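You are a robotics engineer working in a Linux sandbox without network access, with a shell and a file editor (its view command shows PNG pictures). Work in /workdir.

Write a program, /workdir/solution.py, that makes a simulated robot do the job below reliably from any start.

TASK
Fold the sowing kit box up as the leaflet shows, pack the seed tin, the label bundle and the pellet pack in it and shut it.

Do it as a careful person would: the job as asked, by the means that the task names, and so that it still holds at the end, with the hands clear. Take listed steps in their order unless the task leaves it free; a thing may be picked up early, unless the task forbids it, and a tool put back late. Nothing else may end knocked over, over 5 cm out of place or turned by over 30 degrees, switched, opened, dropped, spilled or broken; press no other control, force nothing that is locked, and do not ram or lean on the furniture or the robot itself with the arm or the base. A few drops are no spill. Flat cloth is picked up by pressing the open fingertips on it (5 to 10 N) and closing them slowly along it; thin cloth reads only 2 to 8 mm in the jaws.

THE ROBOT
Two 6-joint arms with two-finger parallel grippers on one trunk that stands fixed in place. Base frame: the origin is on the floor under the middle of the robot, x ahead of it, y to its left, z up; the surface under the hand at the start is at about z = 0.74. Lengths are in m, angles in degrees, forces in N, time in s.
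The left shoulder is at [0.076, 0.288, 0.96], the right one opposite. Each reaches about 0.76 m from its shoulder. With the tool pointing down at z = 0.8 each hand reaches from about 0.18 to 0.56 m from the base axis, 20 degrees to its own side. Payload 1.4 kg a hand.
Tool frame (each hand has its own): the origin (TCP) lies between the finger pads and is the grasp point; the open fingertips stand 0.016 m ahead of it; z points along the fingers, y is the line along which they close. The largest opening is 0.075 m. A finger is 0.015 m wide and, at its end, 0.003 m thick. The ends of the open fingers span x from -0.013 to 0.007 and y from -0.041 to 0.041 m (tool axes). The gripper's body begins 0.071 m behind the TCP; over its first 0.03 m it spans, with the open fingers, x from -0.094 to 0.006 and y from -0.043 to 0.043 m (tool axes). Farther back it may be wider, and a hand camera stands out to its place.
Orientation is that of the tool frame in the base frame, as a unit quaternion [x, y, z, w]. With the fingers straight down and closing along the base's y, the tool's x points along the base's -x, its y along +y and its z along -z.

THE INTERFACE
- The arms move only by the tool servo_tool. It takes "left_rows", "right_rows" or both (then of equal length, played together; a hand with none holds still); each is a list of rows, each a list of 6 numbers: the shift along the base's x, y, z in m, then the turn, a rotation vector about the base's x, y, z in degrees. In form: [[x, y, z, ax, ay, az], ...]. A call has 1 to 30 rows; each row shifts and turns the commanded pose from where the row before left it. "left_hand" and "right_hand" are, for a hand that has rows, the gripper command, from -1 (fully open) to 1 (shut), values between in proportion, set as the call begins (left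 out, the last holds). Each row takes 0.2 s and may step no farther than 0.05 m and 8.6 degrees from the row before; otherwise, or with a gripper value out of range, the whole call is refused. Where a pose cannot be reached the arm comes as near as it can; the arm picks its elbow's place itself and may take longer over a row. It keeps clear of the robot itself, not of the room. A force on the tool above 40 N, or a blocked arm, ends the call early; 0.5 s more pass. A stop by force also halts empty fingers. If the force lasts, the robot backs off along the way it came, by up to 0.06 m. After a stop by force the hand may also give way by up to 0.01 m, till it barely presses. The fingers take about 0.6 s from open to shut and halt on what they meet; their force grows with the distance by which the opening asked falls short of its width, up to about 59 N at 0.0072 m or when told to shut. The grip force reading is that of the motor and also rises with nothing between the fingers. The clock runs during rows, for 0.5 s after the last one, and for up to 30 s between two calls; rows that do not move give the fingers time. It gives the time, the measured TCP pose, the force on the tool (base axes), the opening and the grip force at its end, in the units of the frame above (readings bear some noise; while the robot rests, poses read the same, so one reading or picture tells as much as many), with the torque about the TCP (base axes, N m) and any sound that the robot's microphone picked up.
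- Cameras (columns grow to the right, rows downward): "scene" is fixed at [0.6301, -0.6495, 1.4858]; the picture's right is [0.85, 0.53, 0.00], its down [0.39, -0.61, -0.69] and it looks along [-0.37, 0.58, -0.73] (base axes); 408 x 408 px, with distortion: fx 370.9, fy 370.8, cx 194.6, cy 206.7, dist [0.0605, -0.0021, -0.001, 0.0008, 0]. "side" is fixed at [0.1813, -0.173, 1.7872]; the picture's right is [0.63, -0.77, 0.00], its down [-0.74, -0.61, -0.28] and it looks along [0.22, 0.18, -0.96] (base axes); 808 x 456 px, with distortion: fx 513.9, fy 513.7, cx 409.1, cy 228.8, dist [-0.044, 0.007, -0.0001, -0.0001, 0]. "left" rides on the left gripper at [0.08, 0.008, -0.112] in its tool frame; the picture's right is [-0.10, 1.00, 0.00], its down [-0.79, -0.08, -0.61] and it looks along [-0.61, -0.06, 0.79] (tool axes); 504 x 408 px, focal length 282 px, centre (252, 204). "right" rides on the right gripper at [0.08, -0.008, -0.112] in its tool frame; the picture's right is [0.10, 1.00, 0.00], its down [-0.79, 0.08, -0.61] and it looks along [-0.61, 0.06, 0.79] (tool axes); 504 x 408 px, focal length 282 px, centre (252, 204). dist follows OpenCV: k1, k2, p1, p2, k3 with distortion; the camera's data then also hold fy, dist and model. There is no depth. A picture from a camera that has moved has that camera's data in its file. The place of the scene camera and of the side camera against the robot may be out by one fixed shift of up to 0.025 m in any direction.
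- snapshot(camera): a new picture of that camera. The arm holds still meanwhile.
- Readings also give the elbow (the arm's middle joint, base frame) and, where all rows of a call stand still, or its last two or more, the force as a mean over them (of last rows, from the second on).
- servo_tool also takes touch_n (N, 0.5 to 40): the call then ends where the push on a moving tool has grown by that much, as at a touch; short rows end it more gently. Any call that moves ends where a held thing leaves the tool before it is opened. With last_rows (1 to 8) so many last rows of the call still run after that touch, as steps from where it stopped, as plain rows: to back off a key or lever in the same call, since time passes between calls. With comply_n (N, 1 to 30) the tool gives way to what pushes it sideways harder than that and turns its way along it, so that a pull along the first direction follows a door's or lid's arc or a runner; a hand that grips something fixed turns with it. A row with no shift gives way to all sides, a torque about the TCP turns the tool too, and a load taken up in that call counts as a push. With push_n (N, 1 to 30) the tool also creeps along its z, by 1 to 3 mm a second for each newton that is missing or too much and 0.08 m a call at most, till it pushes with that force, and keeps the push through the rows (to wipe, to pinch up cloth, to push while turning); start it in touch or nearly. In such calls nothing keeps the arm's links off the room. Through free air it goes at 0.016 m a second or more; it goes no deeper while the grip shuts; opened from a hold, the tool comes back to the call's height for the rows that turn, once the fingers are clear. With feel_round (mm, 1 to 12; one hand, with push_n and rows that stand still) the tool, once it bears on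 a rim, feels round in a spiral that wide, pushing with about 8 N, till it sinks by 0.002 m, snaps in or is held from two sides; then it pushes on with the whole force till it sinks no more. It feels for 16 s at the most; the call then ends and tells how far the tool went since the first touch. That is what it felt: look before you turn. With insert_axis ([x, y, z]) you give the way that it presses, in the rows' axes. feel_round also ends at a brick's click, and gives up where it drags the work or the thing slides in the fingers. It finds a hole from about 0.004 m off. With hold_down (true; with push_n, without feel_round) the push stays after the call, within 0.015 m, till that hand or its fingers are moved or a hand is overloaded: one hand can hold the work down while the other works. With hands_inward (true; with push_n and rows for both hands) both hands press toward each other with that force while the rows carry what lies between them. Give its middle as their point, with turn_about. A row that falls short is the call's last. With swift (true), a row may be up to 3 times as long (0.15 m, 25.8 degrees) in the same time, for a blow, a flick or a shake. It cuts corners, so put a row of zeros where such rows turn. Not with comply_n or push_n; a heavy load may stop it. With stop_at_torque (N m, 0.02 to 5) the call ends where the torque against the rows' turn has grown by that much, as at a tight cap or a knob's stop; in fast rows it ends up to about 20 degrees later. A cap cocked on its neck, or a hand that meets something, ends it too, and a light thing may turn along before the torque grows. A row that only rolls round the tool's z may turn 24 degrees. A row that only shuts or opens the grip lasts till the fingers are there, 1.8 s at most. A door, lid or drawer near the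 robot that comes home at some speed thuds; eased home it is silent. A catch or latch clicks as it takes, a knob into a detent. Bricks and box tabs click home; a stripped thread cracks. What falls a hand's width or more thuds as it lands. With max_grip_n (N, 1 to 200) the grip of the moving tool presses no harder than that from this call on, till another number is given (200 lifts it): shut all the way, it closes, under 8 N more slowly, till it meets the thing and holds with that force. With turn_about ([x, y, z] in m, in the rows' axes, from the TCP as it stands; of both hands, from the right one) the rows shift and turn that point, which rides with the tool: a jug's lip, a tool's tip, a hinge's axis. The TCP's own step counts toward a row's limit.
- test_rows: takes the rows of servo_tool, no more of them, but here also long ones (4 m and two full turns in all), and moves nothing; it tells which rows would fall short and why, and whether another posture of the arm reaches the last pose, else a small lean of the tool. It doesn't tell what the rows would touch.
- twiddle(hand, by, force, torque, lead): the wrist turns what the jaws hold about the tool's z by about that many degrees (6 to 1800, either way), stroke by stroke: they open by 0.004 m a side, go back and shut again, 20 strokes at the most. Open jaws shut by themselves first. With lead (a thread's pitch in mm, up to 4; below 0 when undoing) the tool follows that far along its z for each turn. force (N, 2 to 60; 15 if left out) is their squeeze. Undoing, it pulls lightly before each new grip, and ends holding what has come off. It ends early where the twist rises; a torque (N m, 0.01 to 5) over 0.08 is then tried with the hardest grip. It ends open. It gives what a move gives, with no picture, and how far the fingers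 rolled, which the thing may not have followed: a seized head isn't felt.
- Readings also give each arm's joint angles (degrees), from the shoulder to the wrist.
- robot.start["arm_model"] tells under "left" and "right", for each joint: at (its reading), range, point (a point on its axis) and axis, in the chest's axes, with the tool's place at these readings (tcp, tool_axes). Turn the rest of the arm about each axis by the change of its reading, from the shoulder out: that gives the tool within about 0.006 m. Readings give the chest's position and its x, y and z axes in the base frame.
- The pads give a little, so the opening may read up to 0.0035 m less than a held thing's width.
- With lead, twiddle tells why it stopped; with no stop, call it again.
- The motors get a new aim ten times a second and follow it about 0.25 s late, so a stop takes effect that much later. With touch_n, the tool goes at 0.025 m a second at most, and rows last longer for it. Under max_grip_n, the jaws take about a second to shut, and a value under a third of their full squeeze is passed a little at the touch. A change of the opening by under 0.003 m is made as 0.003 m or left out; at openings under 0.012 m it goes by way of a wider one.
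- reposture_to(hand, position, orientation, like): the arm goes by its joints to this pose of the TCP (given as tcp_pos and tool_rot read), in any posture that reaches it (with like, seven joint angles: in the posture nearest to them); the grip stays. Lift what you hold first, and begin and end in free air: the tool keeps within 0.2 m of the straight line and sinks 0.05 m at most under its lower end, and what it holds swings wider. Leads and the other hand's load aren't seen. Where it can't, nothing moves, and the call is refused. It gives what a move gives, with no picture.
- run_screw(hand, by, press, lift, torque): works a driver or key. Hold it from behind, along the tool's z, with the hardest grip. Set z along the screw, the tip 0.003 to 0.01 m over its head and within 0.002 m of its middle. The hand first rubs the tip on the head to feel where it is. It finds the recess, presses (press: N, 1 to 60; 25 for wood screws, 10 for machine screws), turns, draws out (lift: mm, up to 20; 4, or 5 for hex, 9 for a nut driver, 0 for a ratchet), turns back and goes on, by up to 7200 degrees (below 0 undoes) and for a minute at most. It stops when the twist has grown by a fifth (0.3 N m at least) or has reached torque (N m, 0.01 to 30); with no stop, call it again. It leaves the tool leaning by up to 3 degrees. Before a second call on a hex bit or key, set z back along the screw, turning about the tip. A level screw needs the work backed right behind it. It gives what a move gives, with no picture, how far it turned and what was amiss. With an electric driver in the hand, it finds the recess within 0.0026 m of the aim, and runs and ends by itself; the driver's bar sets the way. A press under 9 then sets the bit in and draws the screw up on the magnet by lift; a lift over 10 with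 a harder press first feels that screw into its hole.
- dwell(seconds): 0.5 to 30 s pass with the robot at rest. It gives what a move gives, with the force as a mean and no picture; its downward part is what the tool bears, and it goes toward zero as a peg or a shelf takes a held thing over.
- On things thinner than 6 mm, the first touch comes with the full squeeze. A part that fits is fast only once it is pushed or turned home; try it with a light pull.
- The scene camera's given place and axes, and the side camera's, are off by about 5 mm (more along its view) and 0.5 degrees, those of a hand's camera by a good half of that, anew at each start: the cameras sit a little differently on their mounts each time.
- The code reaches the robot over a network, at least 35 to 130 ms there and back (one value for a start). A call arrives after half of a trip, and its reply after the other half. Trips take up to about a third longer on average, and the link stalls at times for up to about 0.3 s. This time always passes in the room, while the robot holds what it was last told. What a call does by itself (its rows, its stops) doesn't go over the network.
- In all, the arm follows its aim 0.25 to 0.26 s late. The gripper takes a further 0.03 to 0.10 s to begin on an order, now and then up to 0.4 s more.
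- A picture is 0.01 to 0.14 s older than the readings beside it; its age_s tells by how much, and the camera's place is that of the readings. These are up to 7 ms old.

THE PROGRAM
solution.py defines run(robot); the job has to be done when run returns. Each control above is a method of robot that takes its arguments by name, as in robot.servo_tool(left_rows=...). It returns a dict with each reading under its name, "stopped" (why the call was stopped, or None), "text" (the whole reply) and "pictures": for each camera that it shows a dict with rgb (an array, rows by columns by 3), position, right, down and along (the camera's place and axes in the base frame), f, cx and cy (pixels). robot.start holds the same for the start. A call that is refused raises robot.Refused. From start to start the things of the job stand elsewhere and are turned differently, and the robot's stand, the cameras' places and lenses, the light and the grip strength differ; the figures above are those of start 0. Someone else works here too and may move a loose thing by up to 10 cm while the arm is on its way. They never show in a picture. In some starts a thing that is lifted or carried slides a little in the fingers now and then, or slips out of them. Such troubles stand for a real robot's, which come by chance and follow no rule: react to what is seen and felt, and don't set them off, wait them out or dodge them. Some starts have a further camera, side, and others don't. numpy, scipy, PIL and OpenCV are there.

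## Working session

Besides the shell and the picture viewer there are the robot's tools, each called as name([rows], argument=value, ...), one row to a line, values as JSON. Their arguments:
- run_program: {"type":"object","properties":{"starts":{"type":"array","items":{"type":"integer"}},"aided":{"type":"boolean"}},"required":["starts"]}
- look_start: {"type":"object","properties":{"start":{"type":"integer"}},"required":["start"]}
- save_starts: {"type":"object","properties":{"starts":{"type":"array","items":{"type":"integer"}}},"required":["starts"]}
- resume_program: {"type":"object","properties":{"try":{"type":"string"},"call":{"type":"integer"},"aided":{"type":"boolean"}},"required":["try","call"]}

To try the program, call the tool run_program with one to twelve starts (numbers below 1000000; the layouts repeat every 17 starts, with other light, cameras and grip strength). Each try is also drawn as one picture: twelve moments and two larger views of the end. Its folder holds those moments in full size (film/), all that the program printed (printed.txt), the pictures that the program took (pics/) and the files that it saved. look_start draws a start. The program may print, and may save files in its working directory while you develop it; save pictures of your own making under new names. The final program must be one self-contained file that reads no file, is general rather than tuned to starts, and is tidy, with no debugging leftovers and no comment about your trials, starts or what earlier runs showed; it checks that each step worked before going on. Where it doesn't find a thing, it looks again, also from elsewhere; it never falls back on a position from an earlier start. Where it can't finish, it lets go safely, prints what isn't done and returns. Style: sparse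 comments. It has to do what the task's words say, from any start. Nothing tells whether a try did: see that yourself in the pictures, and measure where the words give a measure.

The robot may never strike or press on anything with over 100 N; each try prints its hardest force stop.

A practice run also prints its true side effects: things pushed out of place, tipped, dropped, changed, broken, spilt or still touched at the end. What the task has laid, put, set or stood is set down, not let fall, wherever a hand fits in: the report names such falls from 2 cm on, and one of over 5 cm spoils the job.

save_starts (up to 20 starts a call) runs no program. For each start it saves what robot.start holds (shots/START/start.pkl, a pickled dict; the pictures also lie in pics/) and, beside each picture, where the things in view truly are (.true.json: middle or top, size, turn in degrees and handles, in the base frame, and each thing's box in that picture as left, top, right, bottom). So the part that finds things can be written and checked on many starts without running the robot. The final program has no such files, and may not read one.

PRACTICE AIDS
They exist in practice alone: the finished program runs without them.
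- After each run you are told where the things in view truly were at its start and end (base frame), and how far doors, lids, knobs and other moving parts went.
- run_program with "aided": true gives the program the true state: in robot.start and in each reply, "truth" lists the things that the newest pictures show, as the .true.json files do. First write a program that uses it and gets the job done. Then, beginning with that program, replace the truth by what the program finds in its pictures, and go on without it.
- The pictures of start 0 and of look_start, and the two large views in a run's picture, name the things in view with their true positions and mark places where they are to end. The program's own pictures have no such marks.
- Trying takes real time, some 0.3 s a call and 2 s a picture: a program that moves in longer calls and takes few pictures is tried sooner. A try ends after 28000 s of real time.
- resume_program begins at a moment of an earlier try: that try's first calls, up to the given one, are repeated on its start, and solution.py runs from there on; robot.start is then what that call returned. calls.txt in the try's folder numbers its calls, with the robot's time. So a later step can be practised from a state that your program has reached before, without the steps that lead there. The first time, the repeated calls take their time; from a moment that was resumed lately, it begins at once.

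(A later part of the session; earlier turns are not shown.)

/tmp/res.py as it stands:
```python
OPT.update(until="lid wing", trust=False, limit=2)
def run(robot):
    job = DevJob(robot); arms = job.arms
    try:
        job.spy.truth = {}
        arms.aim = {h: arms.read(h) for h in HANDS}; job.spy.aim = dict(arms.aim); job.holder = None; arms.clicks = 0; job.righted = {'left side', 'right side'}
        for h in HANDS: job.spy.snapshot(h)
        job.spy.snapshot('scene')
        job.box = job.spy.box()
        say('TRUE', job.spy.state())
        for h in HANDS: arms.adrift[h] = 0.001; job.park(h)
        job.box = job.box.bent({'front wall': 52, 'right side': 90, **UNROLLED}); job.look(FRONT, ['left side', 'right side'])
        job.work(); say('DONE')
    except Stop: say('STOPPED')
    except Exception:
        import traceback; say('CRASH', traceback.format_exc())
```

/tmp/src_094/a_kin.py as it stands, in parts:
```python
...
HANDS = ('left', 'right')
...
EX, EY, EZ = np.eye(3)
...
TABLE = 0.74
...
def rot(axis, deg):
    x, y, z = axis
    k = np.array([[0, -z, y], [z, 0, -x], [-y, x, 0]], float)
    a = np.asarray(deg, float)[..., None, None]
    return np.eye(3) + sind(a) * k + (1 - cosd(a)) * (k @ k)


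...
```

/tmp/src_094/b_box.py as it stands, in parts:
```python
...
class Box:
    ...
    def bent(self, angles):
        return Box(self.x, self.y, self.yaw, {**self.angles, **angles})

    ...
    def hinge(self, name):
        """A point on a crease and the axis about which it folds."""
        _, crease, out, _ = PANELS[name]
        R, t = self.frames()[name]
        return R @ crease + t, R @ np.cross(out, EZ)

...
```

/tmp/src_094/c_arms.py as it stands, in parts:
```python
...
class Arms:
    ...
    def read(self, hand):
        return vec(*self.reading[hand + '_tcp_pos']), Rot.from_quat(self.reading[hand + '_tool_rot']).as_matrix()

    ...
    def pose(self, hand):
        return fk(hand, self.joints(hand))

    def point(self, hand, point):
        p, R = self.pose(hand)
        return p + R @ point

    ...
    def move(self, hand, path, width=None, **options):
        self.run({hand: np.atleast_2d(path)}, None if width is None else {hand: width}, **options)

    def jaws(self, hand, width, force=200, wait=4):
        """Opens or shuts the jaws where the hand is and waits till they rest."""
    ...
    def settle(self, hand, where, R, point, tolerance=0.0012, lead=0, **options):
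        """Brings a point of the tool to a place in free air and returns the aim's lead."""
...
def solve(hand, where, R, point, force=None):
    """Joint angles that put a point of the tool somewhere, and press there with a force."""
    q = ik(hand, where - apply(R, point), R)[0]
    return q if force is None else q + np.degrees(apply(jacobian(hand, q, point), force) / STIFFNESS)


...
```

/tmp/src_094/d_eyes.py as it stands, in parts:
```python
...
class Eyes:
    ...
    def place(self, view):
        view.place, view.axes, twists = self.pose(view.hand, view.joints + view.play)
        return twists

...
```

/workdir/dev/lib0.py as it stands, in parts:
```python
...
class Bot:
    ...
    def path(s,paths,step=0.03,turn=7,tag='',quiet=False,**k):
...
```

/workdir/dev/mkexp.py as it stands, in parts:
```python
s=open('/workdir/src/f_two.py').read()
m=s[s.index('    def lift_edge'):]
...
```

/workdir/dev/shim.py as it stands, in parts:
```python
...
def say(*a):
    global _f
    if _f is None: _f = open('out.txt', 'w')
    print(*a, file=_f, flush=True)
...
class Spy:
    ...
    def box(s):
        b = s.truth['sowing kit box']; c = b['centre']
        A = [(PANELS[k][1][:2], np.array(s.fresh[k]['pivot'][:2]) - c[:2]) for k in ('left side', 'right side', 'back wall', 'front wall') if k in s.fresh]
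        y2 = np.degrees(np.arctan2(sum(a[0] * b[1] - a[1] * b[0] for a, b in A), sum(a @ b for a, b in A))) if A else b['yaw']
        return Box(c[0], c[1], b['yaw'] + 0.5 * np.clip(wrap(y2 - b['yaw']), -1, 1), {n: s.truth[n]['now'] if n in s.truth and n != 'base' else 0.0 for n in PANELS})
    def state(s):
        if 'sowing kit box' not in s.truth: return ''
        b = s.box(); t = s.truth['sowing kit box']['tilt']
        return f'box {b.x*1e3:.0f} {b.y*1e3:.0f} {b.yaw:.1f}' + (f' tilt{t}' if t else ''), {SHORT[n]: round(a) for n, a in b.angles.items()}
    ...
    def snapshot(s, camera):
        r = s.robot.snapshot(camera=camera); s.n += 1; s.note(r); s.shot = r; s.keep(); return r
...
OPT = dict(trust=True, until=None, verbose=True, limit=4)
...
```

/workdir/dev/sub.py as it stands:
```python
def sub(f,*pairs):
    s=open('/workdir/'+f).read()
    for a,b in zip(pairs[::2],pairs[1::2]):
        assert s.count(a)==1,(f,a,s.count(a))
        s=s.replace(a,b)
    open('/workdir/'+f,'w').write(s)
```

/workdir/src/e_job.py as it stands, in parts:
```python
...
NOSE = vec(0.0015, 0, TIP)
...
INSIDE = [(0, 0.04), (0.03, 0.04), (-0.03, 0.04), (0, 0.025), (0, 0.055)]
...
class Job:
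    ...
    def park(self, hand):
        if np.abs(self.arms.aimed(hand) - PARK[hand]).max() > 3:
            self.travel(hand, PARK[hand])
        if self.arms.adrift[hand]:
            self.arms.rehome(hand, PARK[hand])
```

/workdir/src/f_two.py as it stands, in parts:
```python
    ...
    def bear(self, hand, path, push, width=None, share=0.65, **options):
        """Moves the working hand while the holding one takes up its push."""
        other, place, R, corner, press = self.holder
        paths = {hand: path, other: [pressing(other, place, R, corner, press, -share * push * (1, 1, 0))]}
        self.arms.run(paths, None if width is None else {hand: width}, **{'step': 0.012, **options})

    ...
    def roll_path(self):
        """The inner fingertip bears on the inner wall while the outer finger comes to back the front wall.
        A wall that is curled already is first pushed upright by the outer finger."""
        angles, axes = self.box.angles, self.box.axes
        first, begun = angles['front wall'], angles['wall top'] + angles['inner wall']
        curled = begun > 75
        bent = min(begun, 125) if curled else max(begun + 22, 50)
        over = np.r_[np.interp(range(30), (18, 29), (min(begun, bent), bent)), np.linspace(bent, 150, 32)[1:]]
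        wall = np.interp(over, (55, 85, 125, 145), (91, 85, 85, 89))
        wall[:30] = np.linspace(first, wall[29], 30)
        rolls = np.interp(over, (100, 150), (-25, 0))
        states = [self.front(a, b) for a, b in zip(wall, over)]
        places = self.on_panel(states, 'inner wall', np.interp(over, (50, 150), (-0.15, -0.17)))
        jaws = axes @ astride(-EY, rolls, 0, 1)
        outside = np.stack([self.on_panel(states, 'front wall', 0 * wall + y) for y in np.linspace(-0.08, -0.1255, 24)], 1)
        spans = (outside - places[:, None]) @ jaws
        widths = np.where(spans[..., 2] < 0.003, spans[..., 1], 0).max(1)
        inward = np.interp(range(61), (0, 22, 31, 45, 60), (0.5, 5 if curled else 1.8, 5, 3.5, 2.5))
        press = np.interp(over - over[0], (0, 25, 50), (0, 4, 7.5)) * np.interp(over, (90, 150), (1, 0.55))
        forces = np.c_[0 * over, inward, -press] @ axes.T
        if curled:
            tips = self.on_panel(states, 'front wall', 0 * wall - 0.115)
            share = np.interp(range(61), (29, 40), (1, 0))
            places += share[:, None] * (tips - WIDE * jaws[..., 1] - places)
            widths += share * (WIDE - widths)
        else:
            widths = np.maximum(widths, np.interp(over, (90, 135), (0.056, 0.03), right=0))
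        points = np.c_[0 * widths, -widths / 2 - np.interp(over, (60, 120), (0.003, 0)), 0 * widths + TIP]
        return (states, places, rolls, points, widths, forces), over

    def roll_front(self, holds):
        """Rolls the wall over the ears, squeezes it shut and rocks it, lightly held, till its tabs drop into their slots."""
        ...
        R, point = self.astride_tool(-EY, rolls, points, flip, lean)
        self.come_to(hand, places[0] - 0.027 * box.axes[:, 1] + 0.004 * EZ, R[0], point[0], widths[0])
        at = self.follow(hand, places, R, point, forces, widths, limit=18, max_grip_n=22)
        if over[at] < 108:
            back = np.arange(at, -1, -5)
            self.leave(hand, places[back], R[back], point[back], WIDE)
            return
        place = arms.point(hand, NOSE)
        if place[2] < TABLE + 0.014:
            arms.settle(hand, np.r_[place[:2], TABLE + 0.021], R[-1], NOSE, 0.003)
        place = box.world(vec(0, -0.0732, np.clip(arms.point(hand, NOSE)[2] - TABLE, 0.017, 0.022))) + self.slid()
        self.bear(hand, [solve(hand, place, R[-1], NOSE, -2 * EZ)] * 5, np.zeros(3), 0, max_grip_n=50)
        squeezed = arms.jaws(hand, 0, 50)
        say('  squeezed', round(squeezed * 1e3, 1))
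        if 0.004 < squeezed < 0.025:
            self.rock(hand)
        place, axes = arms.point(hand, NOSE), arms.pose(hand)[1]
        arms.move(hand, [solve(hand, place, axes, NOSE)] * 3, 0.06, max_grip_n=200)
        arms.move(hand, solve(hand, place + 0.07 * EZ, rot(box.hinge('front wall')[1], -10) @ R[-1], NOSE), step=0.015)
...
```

```bash
cd /workdir && W=220 ./oe 097 | head -48; python - <<'P'
import sys; sys.path.insert(0,'dev')
from sub import sub
sub('src/f_two.py',
"""        wall[:30] = np.linspace(first, wall[29], 30)
        rolls = np.interp(over, (100, 150), (-25, 0))
""",
"""        wall[:30] = np.interp(range(30), (0, 18, 29), (first, 91, 88)) if curled else np.linspace(first, wall[29], 30)
        rolls = np.interp(over, (max(bent, 100), 150), (-25, 0))
""",
"""np.interp(over, (50, 150), (-0.15, -0.17)))""", """np.interp(over, (bent if curled else 50, 150), (-0.15, -0.17)))""",
"""            share = np.interp(range(61), (29, 40), (1, 0))""", """            share = np.interp(range(61), (18, 29), (1, 0))""")
P
./mk /tmp/res.py - 095_start130:562
```

```text
TRUE ('box 411 -44 -2.8', {'B': 0, 'FW': 52, 'WT': 39, 'IW': 66, 'BW': 0, 'L': 0, 'LF': 0, 'LS': 92, 'LFE': 88, 'LBE': 97, 'LLW': 0, 'RS': 0, 'RFE': 88, 'RBE': 93, 'RLW': 0})
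#566 L[-63 419 244] w0 f[0 0 0]
#567 reposture left [0.3 -0.7 -0.4] None
#568 R[-30 -337 241] w0 f[0 0 0]
#569 reposture right [1.0 1.1 -0.6] None
#570 R[-57 -144 246] w0 f[0 0 -1]
#572 L[-69 103 247] w0 f[0 -1 1]
LOOK #573 t1010 cpu2.9 box 411 -45 -2.9 err 0.2 -0.5 -0.0 FW=52 WT=39 IW=66 LS=92(-3) LFE=88 LBE=97 RS=92(+2) RFE=88 RBE=93
STEP roll the front wall over the ears 1
roll right -1 0 hold left [-0.0 55.0 3.0] [-0.50 0.45 0.74]
#574 R[-33 -336 241] w0 f[-1 -1 0]  box 411 -44 -2.9
#575 L[7 56 79] w0 f[0 -1 -1]
#576 L[6 56 14] w0 f[0 0 0]
#577 L[2 59 4] w0 f[1 -1 -5]  box 412 -44 -2.8
#578 L[0 61 2] w0 f[-1 0 -11]
#579 R[-2 -98 110] w75 f[1 0 0]  box 412 -44 -2.9
#580 R[1 -96 50] w75 f[1 -1 0]
#581 L[-1 60 2] w0 f[-1 2 -8] R[0 -67 46] w75 f[-2 1 0] FW=53 | err 0 1 [-2 0 -1] slid [-1 -1 0] ff [0 0.5 0.0] felt [-0.1 0.4 -0.4]
#582 L[-1 60 2] w0 f[-1 1 -9] R[-2 -56 50] w75 f[0 1 1] FW=67 LFE=89 RFE=89 | err 12 18 [0 -4 0] slid [-1 -1 0] ff [0 3 0.0] felt [-0.1 1.2 0.5]
#583 L[-1 59 2] w0 f[-1 1 -10] R[-2 -43 55] w75 f[1 3 1] FW=87 BW=1 LFE=90 RFE=90 box 412 -44 -2.9 tilt1 | err 29 29 [0 -6 -2] slid [-2 -1 0] ff [0 5 0.0] felt [-0.2 2 1.0]
#584 L[-1 60 2] w0 f[0 -1 -8] R[-2 -49 52] w66 f[1 2 1] FW=84 LFE=89 RFE=89 | err 32 31 [0 -4 -3] slid [-1 -1 0] ff [0 4.9 -0.6] felt [-0.3 1.4 0.1]
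#585 L[0 61 2] w0 f[-1 2 -8] R[-2 -55 47] w59 f[0 1 0] FW=79 BW=0 box 412 -44 -2.9 | err 34 34 [1 0 -1] ff [0 4.7 -1.0] felt [-0.3 1.5 -0.4]
#586 L[-1 60 2] w0 f[0 -1 -9] R[-1 -61 40] w49 f[1 2 -1] FW=74 WT=35 IW=74 RS=91 | err 37 37 [0 2 1] slid [-1 -1 0] ff [0 4.4 -1.5] felt [-0.1 2.1 -1.0]
#587 L[-2 59 2] w0 f[0 -2 -10] R[-1 -67 37] w46 f[0 3 -3] FW=69 WT=17 IW=100 | err 39 40 [-1 3 0] slid [-2 -2 0] ff [0 4.1 -1.8] felt [-0.1 3.2 -2.1]
#588 L[-1 59 3] w0 f[-2 -1 -9] R[-2 -68 35] w45 f[0 4 -6] WT=14 IW=107 LFE=95 RS=92 RFE=96 | err 48 42 [0 3 -7] slid [-1 -2 0] ff [0 3.3 -2.9] felt [0.2 2.9 -6.6]
#589 L[-1 59 3] w0 f[-1 1 -8] R[-1 -67 33] w45 f[3 4 -8] FW=70 WT=13 IW=109 LFE=96 RFE=98 | err 50 44 [-1 2 -7] slid [-1 -2 0] ff [0 3.2 -3.1] felt [0.3 3.4 -9.3]
#590 L[-2 59 3] w0 f[-1 0 -9] R[-2 -67 32] w45 f[1 5 -14] FW=71 WT=12 RFE=99 | err 52 45 [-1 2 -7] slid [-2 -2 0] ff [0 3 -3.3] felt [0.2 3.9 -11.9]
#591 L[-1 58 3] w0 f[-1 -2 -11] R[-1 -67 31] w45 f[1 5 -14] | err 53 47 [-1 1 -7] slid [-1 -2 0] ff [0 3 -3.3] felt [0.1 4.7 -14.4]
#592 L[-1 58 3] w0 f[0 -2 -9] R[-2 -67 31] w45 f[3 6 -17] WT=13 | err 55 48 [0 1 -8] slid [-1 -3 0] ff [0 2.8 -3.5] felt [-0.1 5 -17.1]
#593 L[-1 58 3] w0 f[0 -1 -9] R[-2 -67 30] w45 f[2 6 -18] | err 56 49 [0 1 -8] slid [-1 -3 0] ff [0 2.8 -3.5] felt [0.1 5.5 -19.9]
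#594 L[-1 58 3] w0 f[-1 -1 -8] R[-2 -67 30] w45 f[1 4 -18] | err 56 49 [0 0 -8] slid [-1 -3 0] ff [0 2.8 -3.5] felt [0.1 5.5 -19.9]
#595 L[-1 61 2] w0 f[-1 1 -8] R[-1 -70 32] w45 f[1 0 -6] FW=72 WT=10 IW=111 LFE=89
#596 R[-1 -70 32] w45 f[1 0 -6]
#597 R[-1 -70 32] w45 f[1 0 -6]
  squeezed 44.6
#598 R[0 -71 32] w60 f[2 0 1] FW=60 WT=26 IW=66 RFE=89
#599 R[-2 -70 98] w60 f[0 0 1] FW=52
#600 L[-3 63 73] w0 f[0 0 1]
#601 L[-71 103 242] w0 f[1 0 0]
#603 R[-58 -143 244] w0 f[0 -1 0]  box 412 -44 -2.8
LOOK #604 t1060 cpu2.7 box 412 -44 -2.9 err -0.4 0.2 -0.1 FW=52 WT=26(+5) IW=66(-4) LS=92 LFE=89 LBE=97 RS=92(+3) RFE=89 RBE=93
STEP push the left side upright 1
left side right 90.0 0.0 150.0 0.0 hold left [0.0 150.0 3.0] [0.18 0.18 0.97]
   contact [20 12 7] [10 7 6]
#605 R[-32 -337 242] w0 f[0 0 0]
#606 L[-5 149 76] w0 f[2 0 0]
#607 L[-5 148 14] w0 f[1 -1 -1]
#608 L[-4 149 4] w0 f[0 1 -3]
```

resume_program(try="094_start130", call=577, aided=true)

```text
start 130: the program ran to its end; ended at 1297 s after 195 calls; force stops 0; side effects: none; picture: runs/098_start130/film.png
truly, at the start (base frame, m): sowing kit box middle [0.496, 0.133, 0.741], turned 13.0 degrees; seed tin middle [0.539, -0.292, 0.75], turned -161.0 degrees; sowing kit box inside top [0.496, 0.135, 0.743], turned 13.0 degrees; label bundle middle [0.597, -0.148, 0.749], turned 162.0 degrees; pellet pack middle [0.469, -0.144, 0.75], turned -174.0 degrees; sowing kit box left side middle [0.394, 0.109, 0.741], turned to -0.0 degrees (shut 90.0, open 0.0); sowing kit box left front ear middle [0.417, 0.01, 0.741], turned to -0.0 degrees (shut 90.0, open 0.0); sowing kit box left back ear middle [0.371, 0.207, 0.741], turned to 0.0 degrees (shut 90.0, open 0.0); sowing kit box front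 wall middle [0.519, 0.035, 0.741], turned to -0.0 degrees (shut 90.0, open 0.0); sowing kit box wall top middle [0.526, 0.009, 0.741], turned to -0.0 degrees (shut 90.0, open 0.0); sowing kit box back wall middle [0.474, 0.232, 0.741], turned to -0.0 degrees (shut 90.0, open 0.0); sowing kit box inner wall middle [0.532, -0.018, 0.741], turned to 0.0 degrees (shut 90.0, open 0.0); sowing kit box left lid wing middle [0.358, 0.306, 0.741], turned to 0.0 degrees (shut 90.0, open 0.0); sowing kit box lid middle [0.452, 0.325, 0.741], turned to 0.0 degrees (shut 90.0, open 0.0); sowing kit box right side middle [0.599, 0.157, 0.741], turned to -0.0 degrees (shut 90.0, open 0.0); sowing kit box right front ear middle [0.622, 0.058, 0.741], turned to -0.0 degrees (shut 90.0, open 0.0)
truly, at the end (base frame, m): sowing kit box middle [0.403, -0.042, 0.742], turned -6.0 degrees; seed tin middle [0.539, -0.292, 0.75], turned -161.0 degrees; sowing kit box inside top [0.403, -0.04, 0.743], turned -6.0 degrees; label bundle middle [0.423, -0.279, 0.749], turned -179.0 degrees; pellet pack middle [0.44, -0.358, 0.75], turned -180.0 degrees; sowing kit box inner wall middle [0.394, -0.125, 0.795], turned to 68.5 degrees (shut 90.0, open 0.0); sowing kit box wall top middle [0.391, -0.147, 0.783], turned to 38.8 degrees (shut 90.0, open 0.0); sowing kit box left back ear middle [0.357, 0.034, 0.765], turned to 96.7 degrees (shut 90.0, open 0.0); sowing kit box front wall middle [0.393, -0.133, 0.761], turned to 51.9 degrees (shut 90.0, open 0.0); sowing kit box right front ear middle [0.446, -0.121, 0.765], turned to 88.6 degrees (shut 90.0, open 0.0); sowing kit box right back ear middle [0.464, 0.024, 0.765], turned to 93.2 degrees (shut 90.0, open 0.0); sowing kit box left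 front ear middle [0.343, -0.109, 0.765], turned to 88.6 degrees (shut 90.0, open 0.0); sowing kit box back wall middle [0.414, 0.058, 0.742], turned to -0.0 degrees (shut 90.0, open 0.0); sowing kit box lid middle [0.425, 0.153, 0.741], turned to 0.0 degrees (shut 90.0, open 0.0); sowing kit box left side middle [0.323, -0.033, 0.766], turned to 91.9 degrees (shut 90.0, open 0.0); sowing kit box left lid wing middle [0.33, 0.167, 0.742], turned to 0.3 degrees (shut 90.0, open 0.0)
truly, parts that move: sowing kit box left side turns from 90 (shut) to 0 (open) degrees: -0 at the start, -0 to 92 on the way, 91.9 at the end; sowing kit box left front ear turns from 90 (shut) to 0 (open) degrees: -0 at the start, -0 to 90 on the way, 88.6 at the end; sowing kit box left back ear turns from 90 (shut) to 0 (open) degrees: 0 at the start, 0 to 96.9 on the way, 96.7 at the end; sowing kit box front wall turns from 90 (shut) to 0 (open) degrees: -0 at the start, -0 to 90.6 on the way, 51.9 at the end; sowing kit box wall top turns from 90 (shut) to 0 (open) degrees: -0 at the start, -0 to 69.3 on the way, 38.8 at the end; sowing kit box back wall turns from 90 (shut) to 0 (open) degrees: -0 at the start, -0.1 to 4.3 on the way, -0 at the end; sowing kit box inner wall turns from 90 (shut) to 0 (open) degrees: 0 at the start, 0 to 115.2 on the way, 68.5 at the end; sowing kit box left lid wing turns from 90 (shut) to 0 (open) degrees: 0 at the start, 0 to 0.3 on the way, 0.3 at the end
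```

```bash
cd /workdir && W=200 ./oe 098 | awk '/^STEP roll/{p=1} /^STEP push/{p=0} p' | cut -c1-200
```

```text
STEP roll the front wall over the ears 1
roll right -1 0 hold left [0.0 55.0 3.0] [-0.50 0.45 0.74]
#574 R[-32 -336 241] w0 f[-1 1 -1]  box 411 -44 -2.9
#575 L[8 56 78] w0 f[-1 0 0]
#576 L[6 57 14] w0 f[0 0 -1]
#577 L[1 59 4] w0 f[1 -2 -5]  box 412 -44 -2.9
#578 L[-2 60 2] w0 f[-1 -1 -11]
#579 R[-1 -99 112] w75 f[3 1 0]
#580 R[0 -95 52] w75 f[1 -1 -1]
#581 L[-2 60 2] w0 f[0 -1 -10] R[-1 -67 48] w75 f[0 1 0] FW=54 LFE=89 | err 0 1 [0 0 -1] ff [0 0.5 0.0] felt [-0.2 0.4 -0.5]
#582 L[-2 60 2] w0 f[0 1 -10] R[-1 -58 53] w75 f[0 2 1] FW=66 RFE=89 | err 7 8 [0 -1 -1] slid [0 1 0] ff [0 1.9 0.0] felt [-0.1 1.5 -0.3]
#583 L[-1 59 2] w0 f[-1 1 -8] R[0 -46 56] w75 f[1 1 1] FW=82 box 411 -44 -2.9 | err 14 17 [0 -4 -2] slid [0 -1 0] ff [0 3.4 0.0] felt [0 2.5 -0.2]
#584 L[-1 59 2] w0 f[-1 0 -8] R[0 -46 56] w66 f[1 2 0] FW=88 LFE=90 RFE=90 | err 20 19 [0 -3 -3] slid [-1 -1 0] ff [0 4.6 0.0] felt [0.1 3.2 -0.2]
#585 L[-1 58 2] w0 f[-1 -1 -9] R[0 -48 54] w62 f[1 2 1] FW=90 | err 21 20 [0 -5 -2] slid [-1 -1 0] ff [0 4.8 0.0] felt [0 2.6 0.1]
#586 L[-1 58 2] w0 f[0 -1 -9] R[0 -50 53] w59 f[0 2 1] FW=88 | err 22 21 [0 -4 -2] slid [0 -1 0] ff [0 5 0.0] felt [0.1 2 -0.1]
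#587 L[-1 59 2] w0 f[-1 0 -9] R[0 -54 51] w54 f[1 1 0] FW=87 | err 23 22 [0 -3 -1] slid [0 -1 0] ff [0 5 0.0] felt [-0.1 1.3 0.1]
#588 L[-1 59 2] w0 f[-1 -1 -10] R[0 -56 50] w50 f[0 2 0] FW=85 | err 24 24 [-1 -2 -1] slid [0 -1 0] ff [0 5 0.0] felt [0.1 1.3 0.1]
#589 L[-1 59 2] w0 f[0 -2 -10] R[0 -63 46] w41 f[-1 0 1] FW=81 LFE=89 RFE=89 | err 26 26 [0 0 1] slid [0 -1 0] ff [0 5 0.0] felt [-0.1 1 0.5]
#590 L[-1 59 2] w0 f[-1 1 -10] R[0 -66 45] w33 f[0 1 1] FW=83 WT=40 IW=68 | err 28 28 [0 -1 1] ff [0 5 0.0] felt [-0.1 0.8 0.9]
#591 L[-1 60 1] w0 f[0 0 -9] R[0 -69 44] w29 f[0 1 0] FW=81 WT=43 IW=70 | err 32 29 [0 -1 -1] slid [-1 0 0] ff [0 4.9 -0.6] felt [-0.1 0.2 0.2]
#592 L[-1 59 2] w0 f[0 1 -10] R[0 -69 43] w29 f[-1 0 -1] FW=80 WT=45 IW=73 | err 36 34 [0 0 -2] slid [-1 0 0] ff [0 4.5 -1.3] felt [-0.2 0.7 -1.5]
#593 L[-1 60 2] w0 f[0 0 -9] R[-1 -69 39] w32 f[1 2 -3] FW=76 WT=47 IW=78 | err 42 38 [1 3 -3] slid [0 1 0] ff [0 3.8 -2.2] felt [-0.2 0.8 -3.5]
#594 L[-1 60 2] w0 f[0 1 -10] R[0 -66 36] w32 f[2 1 -3] FW=80 WT=46 IW=83 | err 46 43 [0 2 -3] slid [0 1 0] ff [0 3.4 -2.7] felt [0.2 1.4 -5.5]
#595 L[-1 59 2] w0 f[-2 2 -8] R[0 -63 27] w32 f[1 1 -3] FW=84 WT=48 IW=90 | err 50 51 [-1 -2 2] slid [-1 0 0] ff [0 3.2 -3.1] felt [0.1 0.5 -4.6]
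#596 L[0 61 2] w0 f[-3 2 -8] R[0 -64 15] w28 f[2 1 -2] FW=87 WT=58 IW=96 LFE=90 RFE=90 | err 58 60 [0 1 6] slid [0 1 0] ff [0 2.6 -3.6] felt [-0.1 -0.6 -2.4]
#597 L[-1 61 2] w0 f[-1 1 -8] R[0 -73 15] w8 f[1 0 -1] FW=90 WT=66 IW=114
#598 R[0 -73 15] w8 f[0 0 -1]
#599 R[0 -73 15] w8 f[1 1 -2]  box 411 -44 -2.8
  squeezed 8.4
#600 R[0 -73 15] w9 f[0 0 0]
#601 R[0 -73 15] w9 f[0 -1 0]
#602 L[0 61 2] w0 f[1 0 -11] R[0 -72 16] w9 f[0 2 -3] WT=67 IW=113 BW=1
#603 L[-1 61 2] w0 f[0 -1 -11] R[-1 -72 19] w10 f[2 5 -6] BW=2 box 412 -44 -2.8 tilt2
#604 L[-1 60 2] w0 f[0 0 -11] R[-2 -73 20] w12 f[1 5 -8] FW=91 WT=68 IW=112 BW=3 box 412 -43 -2.8 tilt2
#605 L[-1 60 2] w0 f[2 -1 -12] R[-2 -74 23] w14 f[1 5 -9] BW=4 box 412 -43 -2.3 tilt4
#606 L[-1 60 3] w0 f[-1 0 -9] R[-2 -75 22] w17 f[2 4 -9] WT=69 IW=111 BW=3 box 412 -43 -2.2 tilt3
#607 L[-1 60 3] w0 f[0 1 -9] R[-2 -76 22] w19 f[1 5 -10] BW=4 box 412 -43 -2.1 tilt3
#608 R[-3 -76 25] w19 f[3 4 -7] FW=90 box 412 -43 -2.2 tilt4
#609 R[-2 -72 40] w25 f[1 1 -3] FW=87 WT=53 IW=96 BW=0 box 412 -42 -2.3 right hand out of reach, approached as far as the arm can: row 1 (row 1: the arm can't take that pose from this posture; short b
#610 R[-5 -74 36] w60 f[0 1 1] FW=62 WT=40 IW=68 LFE=89 RFE=89
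#611 R[-3 -68 110] w60 f[-2 0 0] FW=52 WT=39 LFE=88 RFE=88
#612 L[-2 61 73] w0 f[0 0 1]  box 411 -42 -2.2
#613 L[-69 102 243] w0 f[0 0 0]
#615 R[-60 -140 245] w0 f[0 0 -1]  box 411 -42 -2.1
LOOK #616 t1078 cpu3.2 box 411 -42 -2.6 err -0.3 0.1 -0.5 FW=52 WT=39(+6) IW=68(-6) LS=92(-4) LFE=88 LBE=97 RS=92(+2) RFE=88 RBE=93
STEP roll the front wall over the ears 2
roll right -1 0 hold left [-0.0 55.0 3.0] [-0.51 0.44 0.74]
#664 R[-21 -339 240] w0 f[0 -1 0]  box 408 -42 -4.0
#665 L[7 59 73] w0 f[-1 -1 0]  box 408 -42 -4.1
#666 L[8 59 15] w0 f[1 -1 -1]
#667 L[4 61 4] w0 f[1 -1 -4]  box 409 -43 -4.1
#668 L[1 63 2] w0 f[0 1 -10]  box 409 -43 -4.0
#669 R[0 -95 110] w75 f[0 -1 1]  box 409 -43 -4.1
#670 R[1 -95 52] w75 f[0 0 -1]
#671 L[1 63 2] w0 f[0 2 -9] R[-1 -68 47] w75 f[1 2 -1] FW=53 | err 0 0 [1 2 -1] ff [0 0.5 0.0] felt [-0.1 1 -0.7]
#672 L[1 63 2] w0 f[-1 1 -8] R[-1 -58 51] w75 f[1 2 0] FW=65 | err 6 7 [0 -1 0] ff [0 1.7 0.0] felt [-0.1 1.5 -0.4]
#673 L[1 62 2] w0 f[-1 0 -9] R[-1 -47 55] w75 f[2 1 0] FW=82 | err 13 15 [1 -3 0] ff [0 3.2 0.0] felt [0 2.1 -0.1]
#674 L[0 61 2] w0 f[0 0 -10] R[-1 -43 55] w71 f[0 3 1] FW=90 LFE=90 RFE=90 | err 19 18 [0 -4 -1] slid [-1 -2 0] ff [0 4.4 0.0] felt [0.2 2.9 -0.1]
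#675 L[0 60 2] w0 f[-1 -1 -9] R[0 -45 54] w67 f[-2 2 1] | err 20 19 [-1 -4 -1] slid [-1 -2 0] ff [0 4.6 0.0] felt [0.4 2.3 0.4]
#676 L[0 61 2] w0 f[-2 0 -8] R[-1 -48 52] w62 f[-1 2 0] FW=88 box 409 -43 -4.0 | err 21 21 [0 -2 0] slid [-1 -2 0] ff [0 4.8 0.0] felt [0.2 1.7 1.0]
#677 L[1 62 2] w0 f[-1 0 -10] R[0 -53 51] w54 f[-1 2 1] | err 23 23 [0 -2 -1] slid [-1 -1 0] ff [0 5 0.0] felt [0.2 1.9 0.8]
#678 L[0 61 2] w0 f[0 -1 -10] R[0 -57 49] w45 f[0 1 1] FW=86 | err 25 25 [0 -2 -2] slid [-1 -1 0] ff [0 5 0.0] felt [0.2 2.1 0.4]
#679 L[0 61 2] w0 f[-1 0 -9] R[-1 -62 46] w37 f[-1 2 1] | err 27 27 [0 -2 0] slid [-1 -1 0] ff [0 5 0.0] felt [0 1.4 0.9]
#680 L[1 63 2] w0 f[-1 1 -8] R[0 -66 46] w28 f[1 1 0] IW=69 box 409 -43 -3.9 | err 29 29 [0 0 -2] ff [0 5 0.0] felt [0 1.4 0.3]
#681 L[1 62 2] w0 f[-2 2 -7] R[0 -66 41] w31 f[0 3 -1] FW=81 WT=44 IW=74 LFE=89 RFE=89 | err 37 36 [0 0 -2] slid [-1 0 0] ff [0 4.4 -1.4] felt [0.1 1.4 -1.9]
#682 L[1 63 2] w0 f[0 0 -9] R[0 -66 36] w31 f[1 1 -2] FW=80 WT=48 IW=81 | err 44 42 [0 3 -1] ff [0 3.6 -2.4] felt [0 1.1 -3.4]
#683 L[1 63 2] w0 f[0 2 -9] R[0 -63 29] w31 f[2 1 -2] FW=84 WT=50 IW=88 LFE=90 RFE=90 | err 49 50 [-1 1 1] slid [-1 0 0] ff [0 3.2 -2.9] felt [0 0.9 -3.3]
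#684 L[0 62 1] w0 f[0 2 -9] R[0 -63 19] w29 f[0 2 -1] FW=87 WT=56 IW=95 | err 57 60 [-2 0 3] slid [-2 -1 0] ff [0 2.7 -3.5] felt [-0.1 0.3 -2.4]
#685 L[1 63 2] w0 f[-1 1 -10] R[1 -73 17] w8 f[1 -1 -1] FW=90 WT=65 IW=115 box 409 -43 -4.0
#686 R[1 -73 17] w8 f[1 1 -2]
#687 R[1 -73 17] w8 f[1 0 -1]
  squeezed 8.4
#688 R[1 -72 17] w8 f[0 -1 -2]
#689 R[1 -72 17] w8 f[-1 -1 -3]
#690 L[1 63 1] w0 f[0 0 -10] R[0 -72 18] w9 f[2 1 -2]  box 409 -43 -3.9
#691 L[1 63 2] w0 f[0 -1 -12] R[0 -72 19] w10 f[1 4 -7] IW=114 BW=1 box 409 -43 -3.9 tilt1
#692 L[1 63 2] w0 f[0 -2 -11] R[0 -73 22] w12 f[1 4 -8] WT=66 BW=2 box 409 -42 -3.9 tilt2
#693 L[1 63 2] w0 f[2 0 -12] R[0 -74 23] w14 f[2 5 -8] BW=3 box 409 -42 -3.9 tilt3
#694 L[2 63 2] w0 f[0 1 -9] R[0 -75 20] w17 f[2 6 -9] BW=2 box 409 -42 -3.8 tilt2
#695 L[2 63 2] w0 f[0 -1 -12] R[0 -76 21] w19 f[2 5 -10]  box 409 -42 -3.7 tilt2
#696 R[-1 -76 26] w19 f[-2 3 -6] WT=65 IW=115 BW=3 box 409 -42 -3.7 tilt3
#697 R[-1 -72 39] w22 f[-2 -3 -3] FW=88 WT=54 IW=103 BW=0 box 409 -42 -3.8 right hand out of reach, approached as far as the arm can: row 1 (row 1: the arm can't take that pose from this posture; shor
#698 R[-2 -72 38] w60 f[0 -1 -1] FW=83 WT=49 IW=86 LFE=89 RFE=89
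#699 R[-3 -71 107] w60 f[0 0 0] FW=52 WT=39 IW=69 RFE=88
#700 L[1 66 73] w0 f[0 0 0]
#701 L[-71 105 243] w0 f[0 -1 0]
#703 R[-58 -146 244] w0 f[0 -1 1]
LOOK #704 t1219 cpu3.3 box 408 -41 -4.0 err -0.8 0.6 -0.1 FW=52 WT=39(+10) IW=69(-10) LS=92(-7) LFE=89(+6) LBE=97 RS=92(+2) RFE=88(+7) RBE=93
```

```bash
cd /workdir && python - <<'P'
import sys; sys.path.insert(0,'dev')
from sub import sub
sub('src/f_two.py',
"""        if place[2] < TABLE + 0.014:
            arms.settle(hand, np.r_[place[:2], TABLE + 0.021], R[-1], NOSE, 0.003)
""",
"""        if place[2] < TABLE + 0.018:
            arms.settle(hand, np.r_[place[:2], TABLE + 0.023], R[-1], NOSE, 0.001)
""")
P
sed -n '/def jaws/,/def settle/p' src/c_arms.py | head -40
cat > /tmp/res2.py <<'P'
OPT.update(until="lid wing", trust=False, limit=2)
class J(DevJob):
    def rock(self, hand):
        arms = self.arms
        R0, p0 = arms.pose(hand)[1], arms.point(hand, NOSE)
        super().rock(hand)
        for z in (0.028, 0.034):
            if arms.clicks > 1: return
            say('VARIANT z', z)
            arms.move(hand, [solve(hand, arms.point(hand, NOSE), R0, NOSE)] * 2, 0.014, max_grip_n=200)
            arms.settle(hand, np.r_[p0[:2], TABLE + z], R0, NOSE, 0.001)
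            arms.jaws(hand, 0, 50)
            super().rock(hand)
        if arms.clicks > 1: return
        say('VARIANT loosen')
        arms.move(hand, [solve(hand, arms.point(hand, NOSE), R0, NOSE)] * 2, 0.014, max_grip_n=200)
        arms.settle(hand, np.r_[p0[:2], TABLE + 0.022], R0, NOSE, 0.001)
        for g in (5, 10, 20, 59):
            arms.move(hand, [solve(hand, arms.point(hand, NOSE), R0, NOSE)] * 2, 0.016, max_grip_n=200)
            arms.jaws(hand, 0, g)
            self.bear(hand, [solve(hand, arms.point(hand, NOSE), R0, NOSE, -10 * EZ)] * 3, np.zeros(3))
            if arms.clicks > 1: return
def run(robot):
    job = J(robot); arms = job.arms
    try:
        job.spy.truth = {}
        arms.aim = {h: arms.read(h) for h in HANDS}; job.spy.aim = dict(arms.aim); job.holder = None; arms.clicks = 0; job.righted = {'left side', 'right side'}
        for h in HANDS: job.spy.snapshot(h)
        job.spy.snapshot('scene')
        job.box = job.spy.box().bent({'right side': 92})
        say('TRUE', job.spy.state())
        for h in HANDS: arms.adrift[h] = 0.001; job.park(h)
        job.attempt = 2
        say('STEP roll 1')
        job.roll_front(INSIDE); say('DONE', arms.clicks)
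    except Stop: say('STOPPED')
    except Exception:
        import traceback; say('CRASH', traceback.format_exc())
P
./mk /tmp/res2.py - 095_start130:562
```

```text
    def jaws(self, hand, width, force=200, wait=4):
        """Opens or shuts the jaws where the hand is and waits till they rest."""
        self.move(hand, [self.aimed(hand)] * wait, width, max_grip_n=force)
        for _ in range(5):
            before = self.width(hand)
            self.move(hand, [self.aimed(hand)])
            if abs(self.width(hand) - before) < 0.0007:
                break
        return self.width(hand)

    def settle(self, hand, where, R, point, tolerance=0.0012, lead=0, **options):
```

resume_program(try="094_start130", call=577, aided=true)

```text
start 130: the program ran to its end; ended at 1072 s after 59 calls; force stops 0; side effects: kit box is still touched; kit box front is still touched; kit box inner is still touched; picture: runs/099_start130/film.png
truly, at the start (base frame, m): sowing kit box middle [0.496, 0.133, 0.741], turned 13.0 degrees; seed tin middle [0.539, -0.292, 0.75], turned -161.0 degrees; sowing kit box inside top [0.496, 0.135, 0.743], turned 13.0 degrees; label bundle middle [0.597, -0.148, 0.749], turned 162.0 degrees; pellet pack middle [0.469, -0.144, 0.75], turned -174.0 degrees; sowing kit box left side middle [0.394, 0.109, 0.741], turned to -0.0 degrees (shut 90.0, open 0.0); sowing kit box left front ear middle [0.417, 0.01, 0.741], turned to -0.0 degrees (shut 90.0, open 0.0); sowing kit box left back ear middle [0.371, 0.207, 0.741], turned to 0.0 degrees (shut 90.0, open 0.0); sowing kit box front wall middle [0.519, 0.035, 0.741], turned to -0.0 degrees (shut 90.0, open 0.0); sowing kit box wall top middle [0.526, 0.009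, 0.741], turned to -0.0 degrees (shut 90.0, open 0.0); sowing kit box back wall middle [0.474, 0.232, 0.741], turned to -0.0 degrees (shut 90.0, open 0.0); sowing kit box inner wall middle [0.532, -0.018, 0.741], turned to 0.0 degrees (shut 90.0, open 0.0); sowing kit box left lid wing middle [0.358, 0.306, 0.741], turned to 0.0 degrees (shut 90.0, open 0.0); sowing kit box lid middle [0.452, 0.325, 0.741], turned to 0.0 degrees (shut 90.0, open 0.0); sowing kit box right side middle [0.599, 0.157, 0.741], turned to -0.0 degrees (shut 90.0, open 0.0); sowing kit box right front ear middle [0.622, 0.058, 0.741], turned to -0.0 degrees (shut 90.0, open 0.0)
truly, at the end (base frame, m): sowing kit box middle [0.412, -0.043, 0.741], turned -2.0 degrees; seed tin middle [0.539, -0.292, 0.75], turned -161.0 degrees; sowing kit box inside top [0.412, -0.042, 0.743], turned -2.0 degrees; label bundle middle [0.423, -0.279, 0.749], turned -179.0 degrees; pellet pack middle [0.44, -0.358, 0.75], turned -180.0 degrees; sowing kit box wall top middle [0.409, -0.118, 0.791], turned to 58.5 degrees (shut 90.0, open 0.0); sowing kit box inner wall middle [0.409, -0.108, 0.77], turned to 105.8 degrees (shut 90.0, open 0.0); sowing kit box front wall middle [0.409, -0.12, 0.766], turned to 89.0 degrees (shut 90.0, open 0.0); sowing kit box back wall middle [0.416, 0.057, 0.741], turned to 0.1 degrees (shut 90.0, open 0.0); sowing kit box left back ear middle [0.361, 0.029, 0.765], turned to 96.9 degrees (shut 90.0, open 0.0); sowing kit box right front ear middle [0.461, -0.119, 0.765], turned to 89.6 degrees (shut 90.0, open 0.0); sowing kit box right back ear middle [0.469, 0.026, 0.765], turned to 93.3 degrees (shut 90.0, open 0.0); sowing kit box left front ear middle [0.357,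 -0.115, 0.765], turned to 89.6 degrees (shut 90.0, open 0.0); sowing kit box left side middle [0.331, -0.04, 0.766], turned to 91.6 degrees (shut 90.0, open 0.0); sowing kit box right side middle [0.493, -0.047, 0.766], turned to 91.5 degrees (shut 90.0, open 0.0); sowing kit box lid middle [0.421, 0.153, 0.742], turned to -0.1 degrees (shut 90.0, open 0.0)
truly, parts that move: sowing kit box left side turns from 90 (shut) to 0 (open) degrees: -0 at the start, -0 to 91.6 on the way, 91.6 at the end; sowing kit box left front ear turns from 90 (shut) to 0 (open) degrees: -0 at the start, -0 to 90 on the way, 89.6 at the end; sowing kit box left back ear turns from 90 (shut) to 0 (open) degrees: 0 at the start, 0 to 96.9 on the way, 96.9 at the end; sowing kit box front wall turns from 90 (shut) to 0 (open) degrees: -0 at the start, -0 to 90.6 on the way, 89 at the end; sowing kit box wall top turns from 90 (shut) to 0 (open) degrees: -0 at the start, -0 to 74.7 on the way, 58.5 at the end; sowing kit box back wall turns from 90 (shut) to 0 (open) degrees: -0 at the start, -0 to 3.8 on the way, 0.1 at the end; sowing kit box inner wall turns from 90 (shut) to 0 (open) degrees: 0 at the start, 0 to 116.4 on the way, 105.8 at the end; sowing kit box left lid wing turns from 90 (shut) to 0 (open) degrees: 0 at the start, 0 to 0.3 on the way, 0.3 at the end
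```

```bash
cd /workdir && W=200 ./oe 099 | tail -n +22 | cut -c1-170
```

```text
#584 L[-5 54 4] w0 f[0 -1 -14] R[0 -59 49] w45 f[-1 1 0] FW=85 | err 25 25 [0 0 -1] ff [0 5 0.0] felt [0 1.4 0.3]
#585 L[-5 54 4] w0 f[0 0 -14] R[0 -63 47] w37 f[-2 0 0] FW=84 LFE=89 RFE=89 | err 27 27 [0 -1 -1] slid [1 0 0] ff [0 5 0.0] felt [0 1.4 0.3]
#586 L[-5 54 4] w0 f[1 -1 -14] R[0 -67 46] w30 f[0 0 0] FW=85 | err 29 29 [0 -2 -1] ff [0 5 0.0] felt [0.1 1.5 -0.1]
#587 L[-5 54 4] w0 f[0 -1 -15] R[-1 -68 42] w30 f[3 2 -2] FW=81 WT=44 IW=72 | err 36 35 [0 0 -1] ff [0 4.5 -1.3] felt [0 0.9 -1.7]
#588 L[-5 54 4] w0 f[0 0 -14] R[0 -68 38] w31 f[0 1 -4] FW=78 WT=40 IW=87 | err 43 41 [-1 3 -2] ff [0 3.7 -2.4] felt [0.1 1 -3.7]
#589 L[-6 53 4] w0 f[0 0 -15] R[0 -65 31] w31 f[1 0 -2] FW=83 WT=46 IW=88 | err 48 48 [-1 0 0] ff [0 3.3 -3.0] felt [0.3 1 -4.5]
#590 L[-6 54 4] w0 f[0 -1 -13] R[0 -64 19] w31 f[0 0 -2] FW=86 WT=56 IW=92 LFE=90 RFE=90 | err 55 59 [-1 1 5] ff [0 2.8 -3.5] felt [-0.1 -0.4 -2.3]
#591 L[-5 55 4] w0 f[0 1 -13] R[-1 -73 18] w8 f[0 0 -1] FW=90 WT=66 IW=114
#592 R[-1 -73 18] w8 f[0 1 -1]
#593 R[-1 -73 18] w8 f[1 0 -1]
  squeezed 8.4
#594 R[-1 -73 18] w9 f[0 0 -2]
#595 R[-1 -73 18] w9 f[0 0 -1]
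#596 L[-5 55 4] w0 f[0 -1 -14] R[-1 -73 18] w9 f[3 2 -2]
#597 L[-5 55 4] w0 f[1 -1 -16] R[-1 -73 21] w10 f[2 4 -7] WT=68 IW=112 BW=2 box 412 -44 -2.9 tilt1
#598 L[-5 55 4] w0 f[0 0 -14] R[-1 -73 21] w12 f[2 4 -7] WT=69 IW=111 box 412 -44 -2.9 tilt2
#599 L[-5 55 4] w0 f[0 0 -12] R[-1 -74 20] w15 f[-1 3 -8] FW=91 box 412 -44 -2.8 tilt1
#600 L[-5 55 4] w0 f[-1 0 -13] R[-1 -75 21] w17 f[-2 4 -8] WT=70 IW=110 box 412 -44 -2.7 tilt1
#601 L[-5 55 5] w0 f[0 -1 -13] R[-1 -75 23] w19 f[0 4 -9]  box 412 -44 -2.7 tilt2
#602 R[-2 -76 28] w18 f[-1 2 -6] FW=90 WT=68 IW=112 BW=4 box 412 -44 -2.7 tilt4
#603 R[-2 -73 32] w24 f[0 0 0] FW=89 WT=59 IW=106 BW=0 box 412 -44 -2.2 right hand out of reach, approached as far as the arm can: row 1 (row 1: the arm can't take that p
VARIANT z 0.028
#604 R[-1 -71 30] w14 f[-1 0 1] WT=60
#605 R[-1 -71 30] w14 f[1 0 0]
#606 R[-1 -71 30] w14 f[0 -1 -1]
#607 R[-1 -71 30] w14 f[0 0 -3]
#608 R[-1 -71 29] w14 f[-2 0 -2]
#609 R[-1 -72 29] w14 f[0 -2 -2]
#610 R[0 -73 29] w9 f[-2 -3 -3] FW=90 WT=63 IW=116 box 412 -44 -2.7
#611 R[0 -73 29] w9 f[-1 -2 -3]
#612 R[0 -73 29] w9 f[-1 -2 -3]
#613 R[0 -73 29] w9 f[-2 -2 -2]
#614 L[-5 55 4] w0 f[-1 1 -13] R[-1 -74 29] w9 f[1 0 -4]
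#615 L[-5 55 4] w0 f[0 0 -13] R[-1 -72 28] w9 f[2 2 -5]
#616 L[-5 55 4] w0 f[0 0 -14] R[-1 -72 28] w10 f[1 3 -8] WT=68 IW=112
#617 L[-4 55 4] w0 f[1 0 -13] R[-2 -73 28] w12 f[0 3 -7] WT=72 IW=108 box 412 -44 -2.2
#618 L[-4 55 4] w0 f[0 -1 -14] R[-2 -73 28] w13 f[0 2 -7] WT=74 IW=106
#619 L[-4 55 4] w0 f[0 -1 -14] R[-2 -74 28] w14 f[0 4 -8] WT=75
#620 R[-3 -75 31] w14 f[0 1 -3] WT=73 IW=107 BW=1 box 412 -44 -2.2 tilt1
#621 R[-3 -74 38] w18 f[1 1 -1] FW=89 WT=59 IW=106 BW=0 box 412 -43 -2.2 right hand out of reach, approached as far as the arm can: row 1 (row 1: the arm can't take that 
CRASH Traceback (most recent call last):
  File "solution.py", line 2451, in run
    job.roll_front(INSIDE); say('DONE', arms.clicks)
    ~~~~~~~~~~~~~~^^^^^^^^
  File "solution.py", line 1435, in roll_front
    self.rock(hand)
    ~~~~~~~~~^^^^^^
  File "solution.py", line 2429, in rock
    super().rock(hand)
    ~~~~~~~~~~~~^^^^^^
  File "solution.py", line 1451, in rock
    arms.move(hand, arms.aimed(hand), arms.width(hand) + 0.005, max_grip_n=200)
    ~~~~~~~~~^^^^^^^^^^^^^^^^^^^^^^^^^^^^^^^^^^^^^^^^^^^^^^^^^^^^^^^^^^^^^^^^^^
  File "solution.py", line 477, in move
    self.run({hand: np.atleast_2d(path)}, None if width is None else {hand: width}, **options)
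    ~~~~~~~~^^^^^^^^^^^^^^^^^^^^^^^^^^^^^^^^^^^^^^^^^^^^^^^^^^^^^^^^^^^^^^^^^^^^^^^^^^^^^^^^^^
  File "solution.py", line 468, in run
    raise Trouble('an arm fell short of its way')
<run_path>.Trouble: an arm fell short of its way
```

```bash
cd /workdir && sed -n '/    def run(self/,/    def move/p' src/c_arms.py
cat > /tmp/res2.py <<'P'
OPT.update(until="lid wing", trust=False, limit=2)
class J(DevJob):
    def rock2(self, hand, grip, press):
        arms, axis, pivot = self.arms, self.box.hinge('front wall')[1], NOSE - 0.017 * EZ
        place, R = arms.point(hand, pivot), arms.pose(hand)[1]
        arms.jaws(hand, 0, grip)
        for roll in (5, 10, 15, 20, 24, 28):
            self.bear(hand, [solve(hand, place, rot(axis, roll) @ R, pivot, -min(roll / 1.5, press) * EZ)] * 2, np.zeros(3))
            if arms.clicks > 1:
                break
        arms.move(hand, [solve(hand, place, rot(axis, r) @ R, pivot, -2 * EZ) for r in (roll, roll / 2, 0)])
    def rock(self, hand):
        arms = self.arms
        R0, p0 = arms.pose(hand)[1], arms.point(hand, NOSE)
        for z, grip, press in ((0.028, 32, 14), (0.028, 55, 8), (0.034, 32, 8), (0.034, 55, 14), (0.028, 15, 14), (0.04, 55, 14)):
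            if arms.clicks > 1: return
            say('VARIANT', z, grip, press)
            with contextlib.suppress(Trouble):
                arms.move(hand, [solve(hand, arms.point(hand, NOSE), R0, NOSE)] * 2, 0.014, max_grip_n=200)
                arms.settle(hand, np.r_[p0[:2], TABLE + z], R0, NOSE, 0.002)
                arms.jaws(hand, 0, 50)
                self.rock2(hand, grip, press)
def run(robot):
    job = J(robot); arms = job.arms
    try:
        job.spy.truth = {}
        arms.aim = {h: arms.read(h) for h in HANDS}; job.spy.aim = dict(arms.aim); job.holder = None; arms.clicks = 0; job.righted = {'left side', 'right side'}
        for h in HANDS: job.spy.snapshot(h)
        job.spy.snapshot('scene')
        job.box = job.spy.box().bent({'right side': 92})
        say('TRUE', job.spy.state())
        for h in HANDS: arms.adrift[h] = 0.001; job.park(h)
        job.attempt = 2
        say('STEP roll 1')
        job.roll_front(INSIDE); say('DONE', arms.clicks)
    except Stop: say('STOPPED')
    except Exception:
        import traceback; say('CRASH', traceback.format_exc())
P
./mk /tmp/res2.py - 095_start130:562
```

```text
    def run(self, paths, widths=None, step=0.03, turn=6.0, carry=False, **options):
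        """Plays the paths together. Card that slips from between the fingers is no reason to stop."""
        at = dict(self.aim)
        rows, knots = {h: [] for h in paths}, []
        for i in range(max(len(path) for path in paths.values())):
            moves = {}
            for h, path in paths.items():
                p, R = fk(h, path[min(i, len(path) - 1)], NOMINAL)
                moves[h] = np.r_[p - at[h][0], rotvec(R @ at[h][1].T)]
                at[h] = p, R
            size = max(max(np.linalg.norm(m[:3]) / step, np.linalg.norm(m[3:]) / turn) for m in moves.values())
            n = max(int(np.ceil(size - 1e-6)), 1)
            knots += [i] * n
            for h, m in moves.items():
                rows[h] += [(m / n).tolist()] * n
        grips = {h + '_hand': float(np.clip(1 - 2 * w / WIDE, -1, 1)) for h, w in (widths or {}).items()}
        for first in range(0, len(knots), 30):
            self.reading = self.call('servo_tool', **{h + '_rows': r[first:first + 30] for h, r in rows.items()}, **grips, **options)
            stop = self.reading['stopped']
            if stop:
                done = knots[first + int((re.findall(r'row (\d+)', stop) or [1])[0]) - 1]
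                rest = {h: paths[h][min(done, len(paths[h]) - 1):] if h in paths else [self.aimed(h)] for h in HANDS}
                self.aim, self.adrift = {h: self.read(h) for h in HANDS}, dict.fromkeys(HANDS, 0)
                if carry or 'left the tool' not in stop:
                    raise Trouble(stop)
                return self.run(rest, widths, step, turn, **options)
            for h in paths:
                short = ''.join(str(v) for k, v in self.reading.items() if k.startswith(h + ' hand out'))
                self.adrift[h] += sum(float(m) + float(d) / 500 for m, d in re.findall(r'by ([\d.]+) m and ([\d.]+) deg', short))
        self.aim = at
        if max(self.adrift[h] for h in paths) > 0.015 and not self.fleeing:
            raise Trouble('an arm fell short of its way')

    def rehome(self, hand, q):
        """Goes to a posture by an absolute order, after which the aim is known exactly again."""
        p, R = fk(hand, q, NOMINAL)
        self.reading = self.call('reposture_to', hand=hand, position=p.tolist(), orientation=Rot.from_matrix(R).as_quat().tolist())
        self.aim[hand], self.adrift[hand] = self.read(hand) if self.reading['stopped'] else (p, R), 0

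    def move(self, hand, path, width=None, **options):
```

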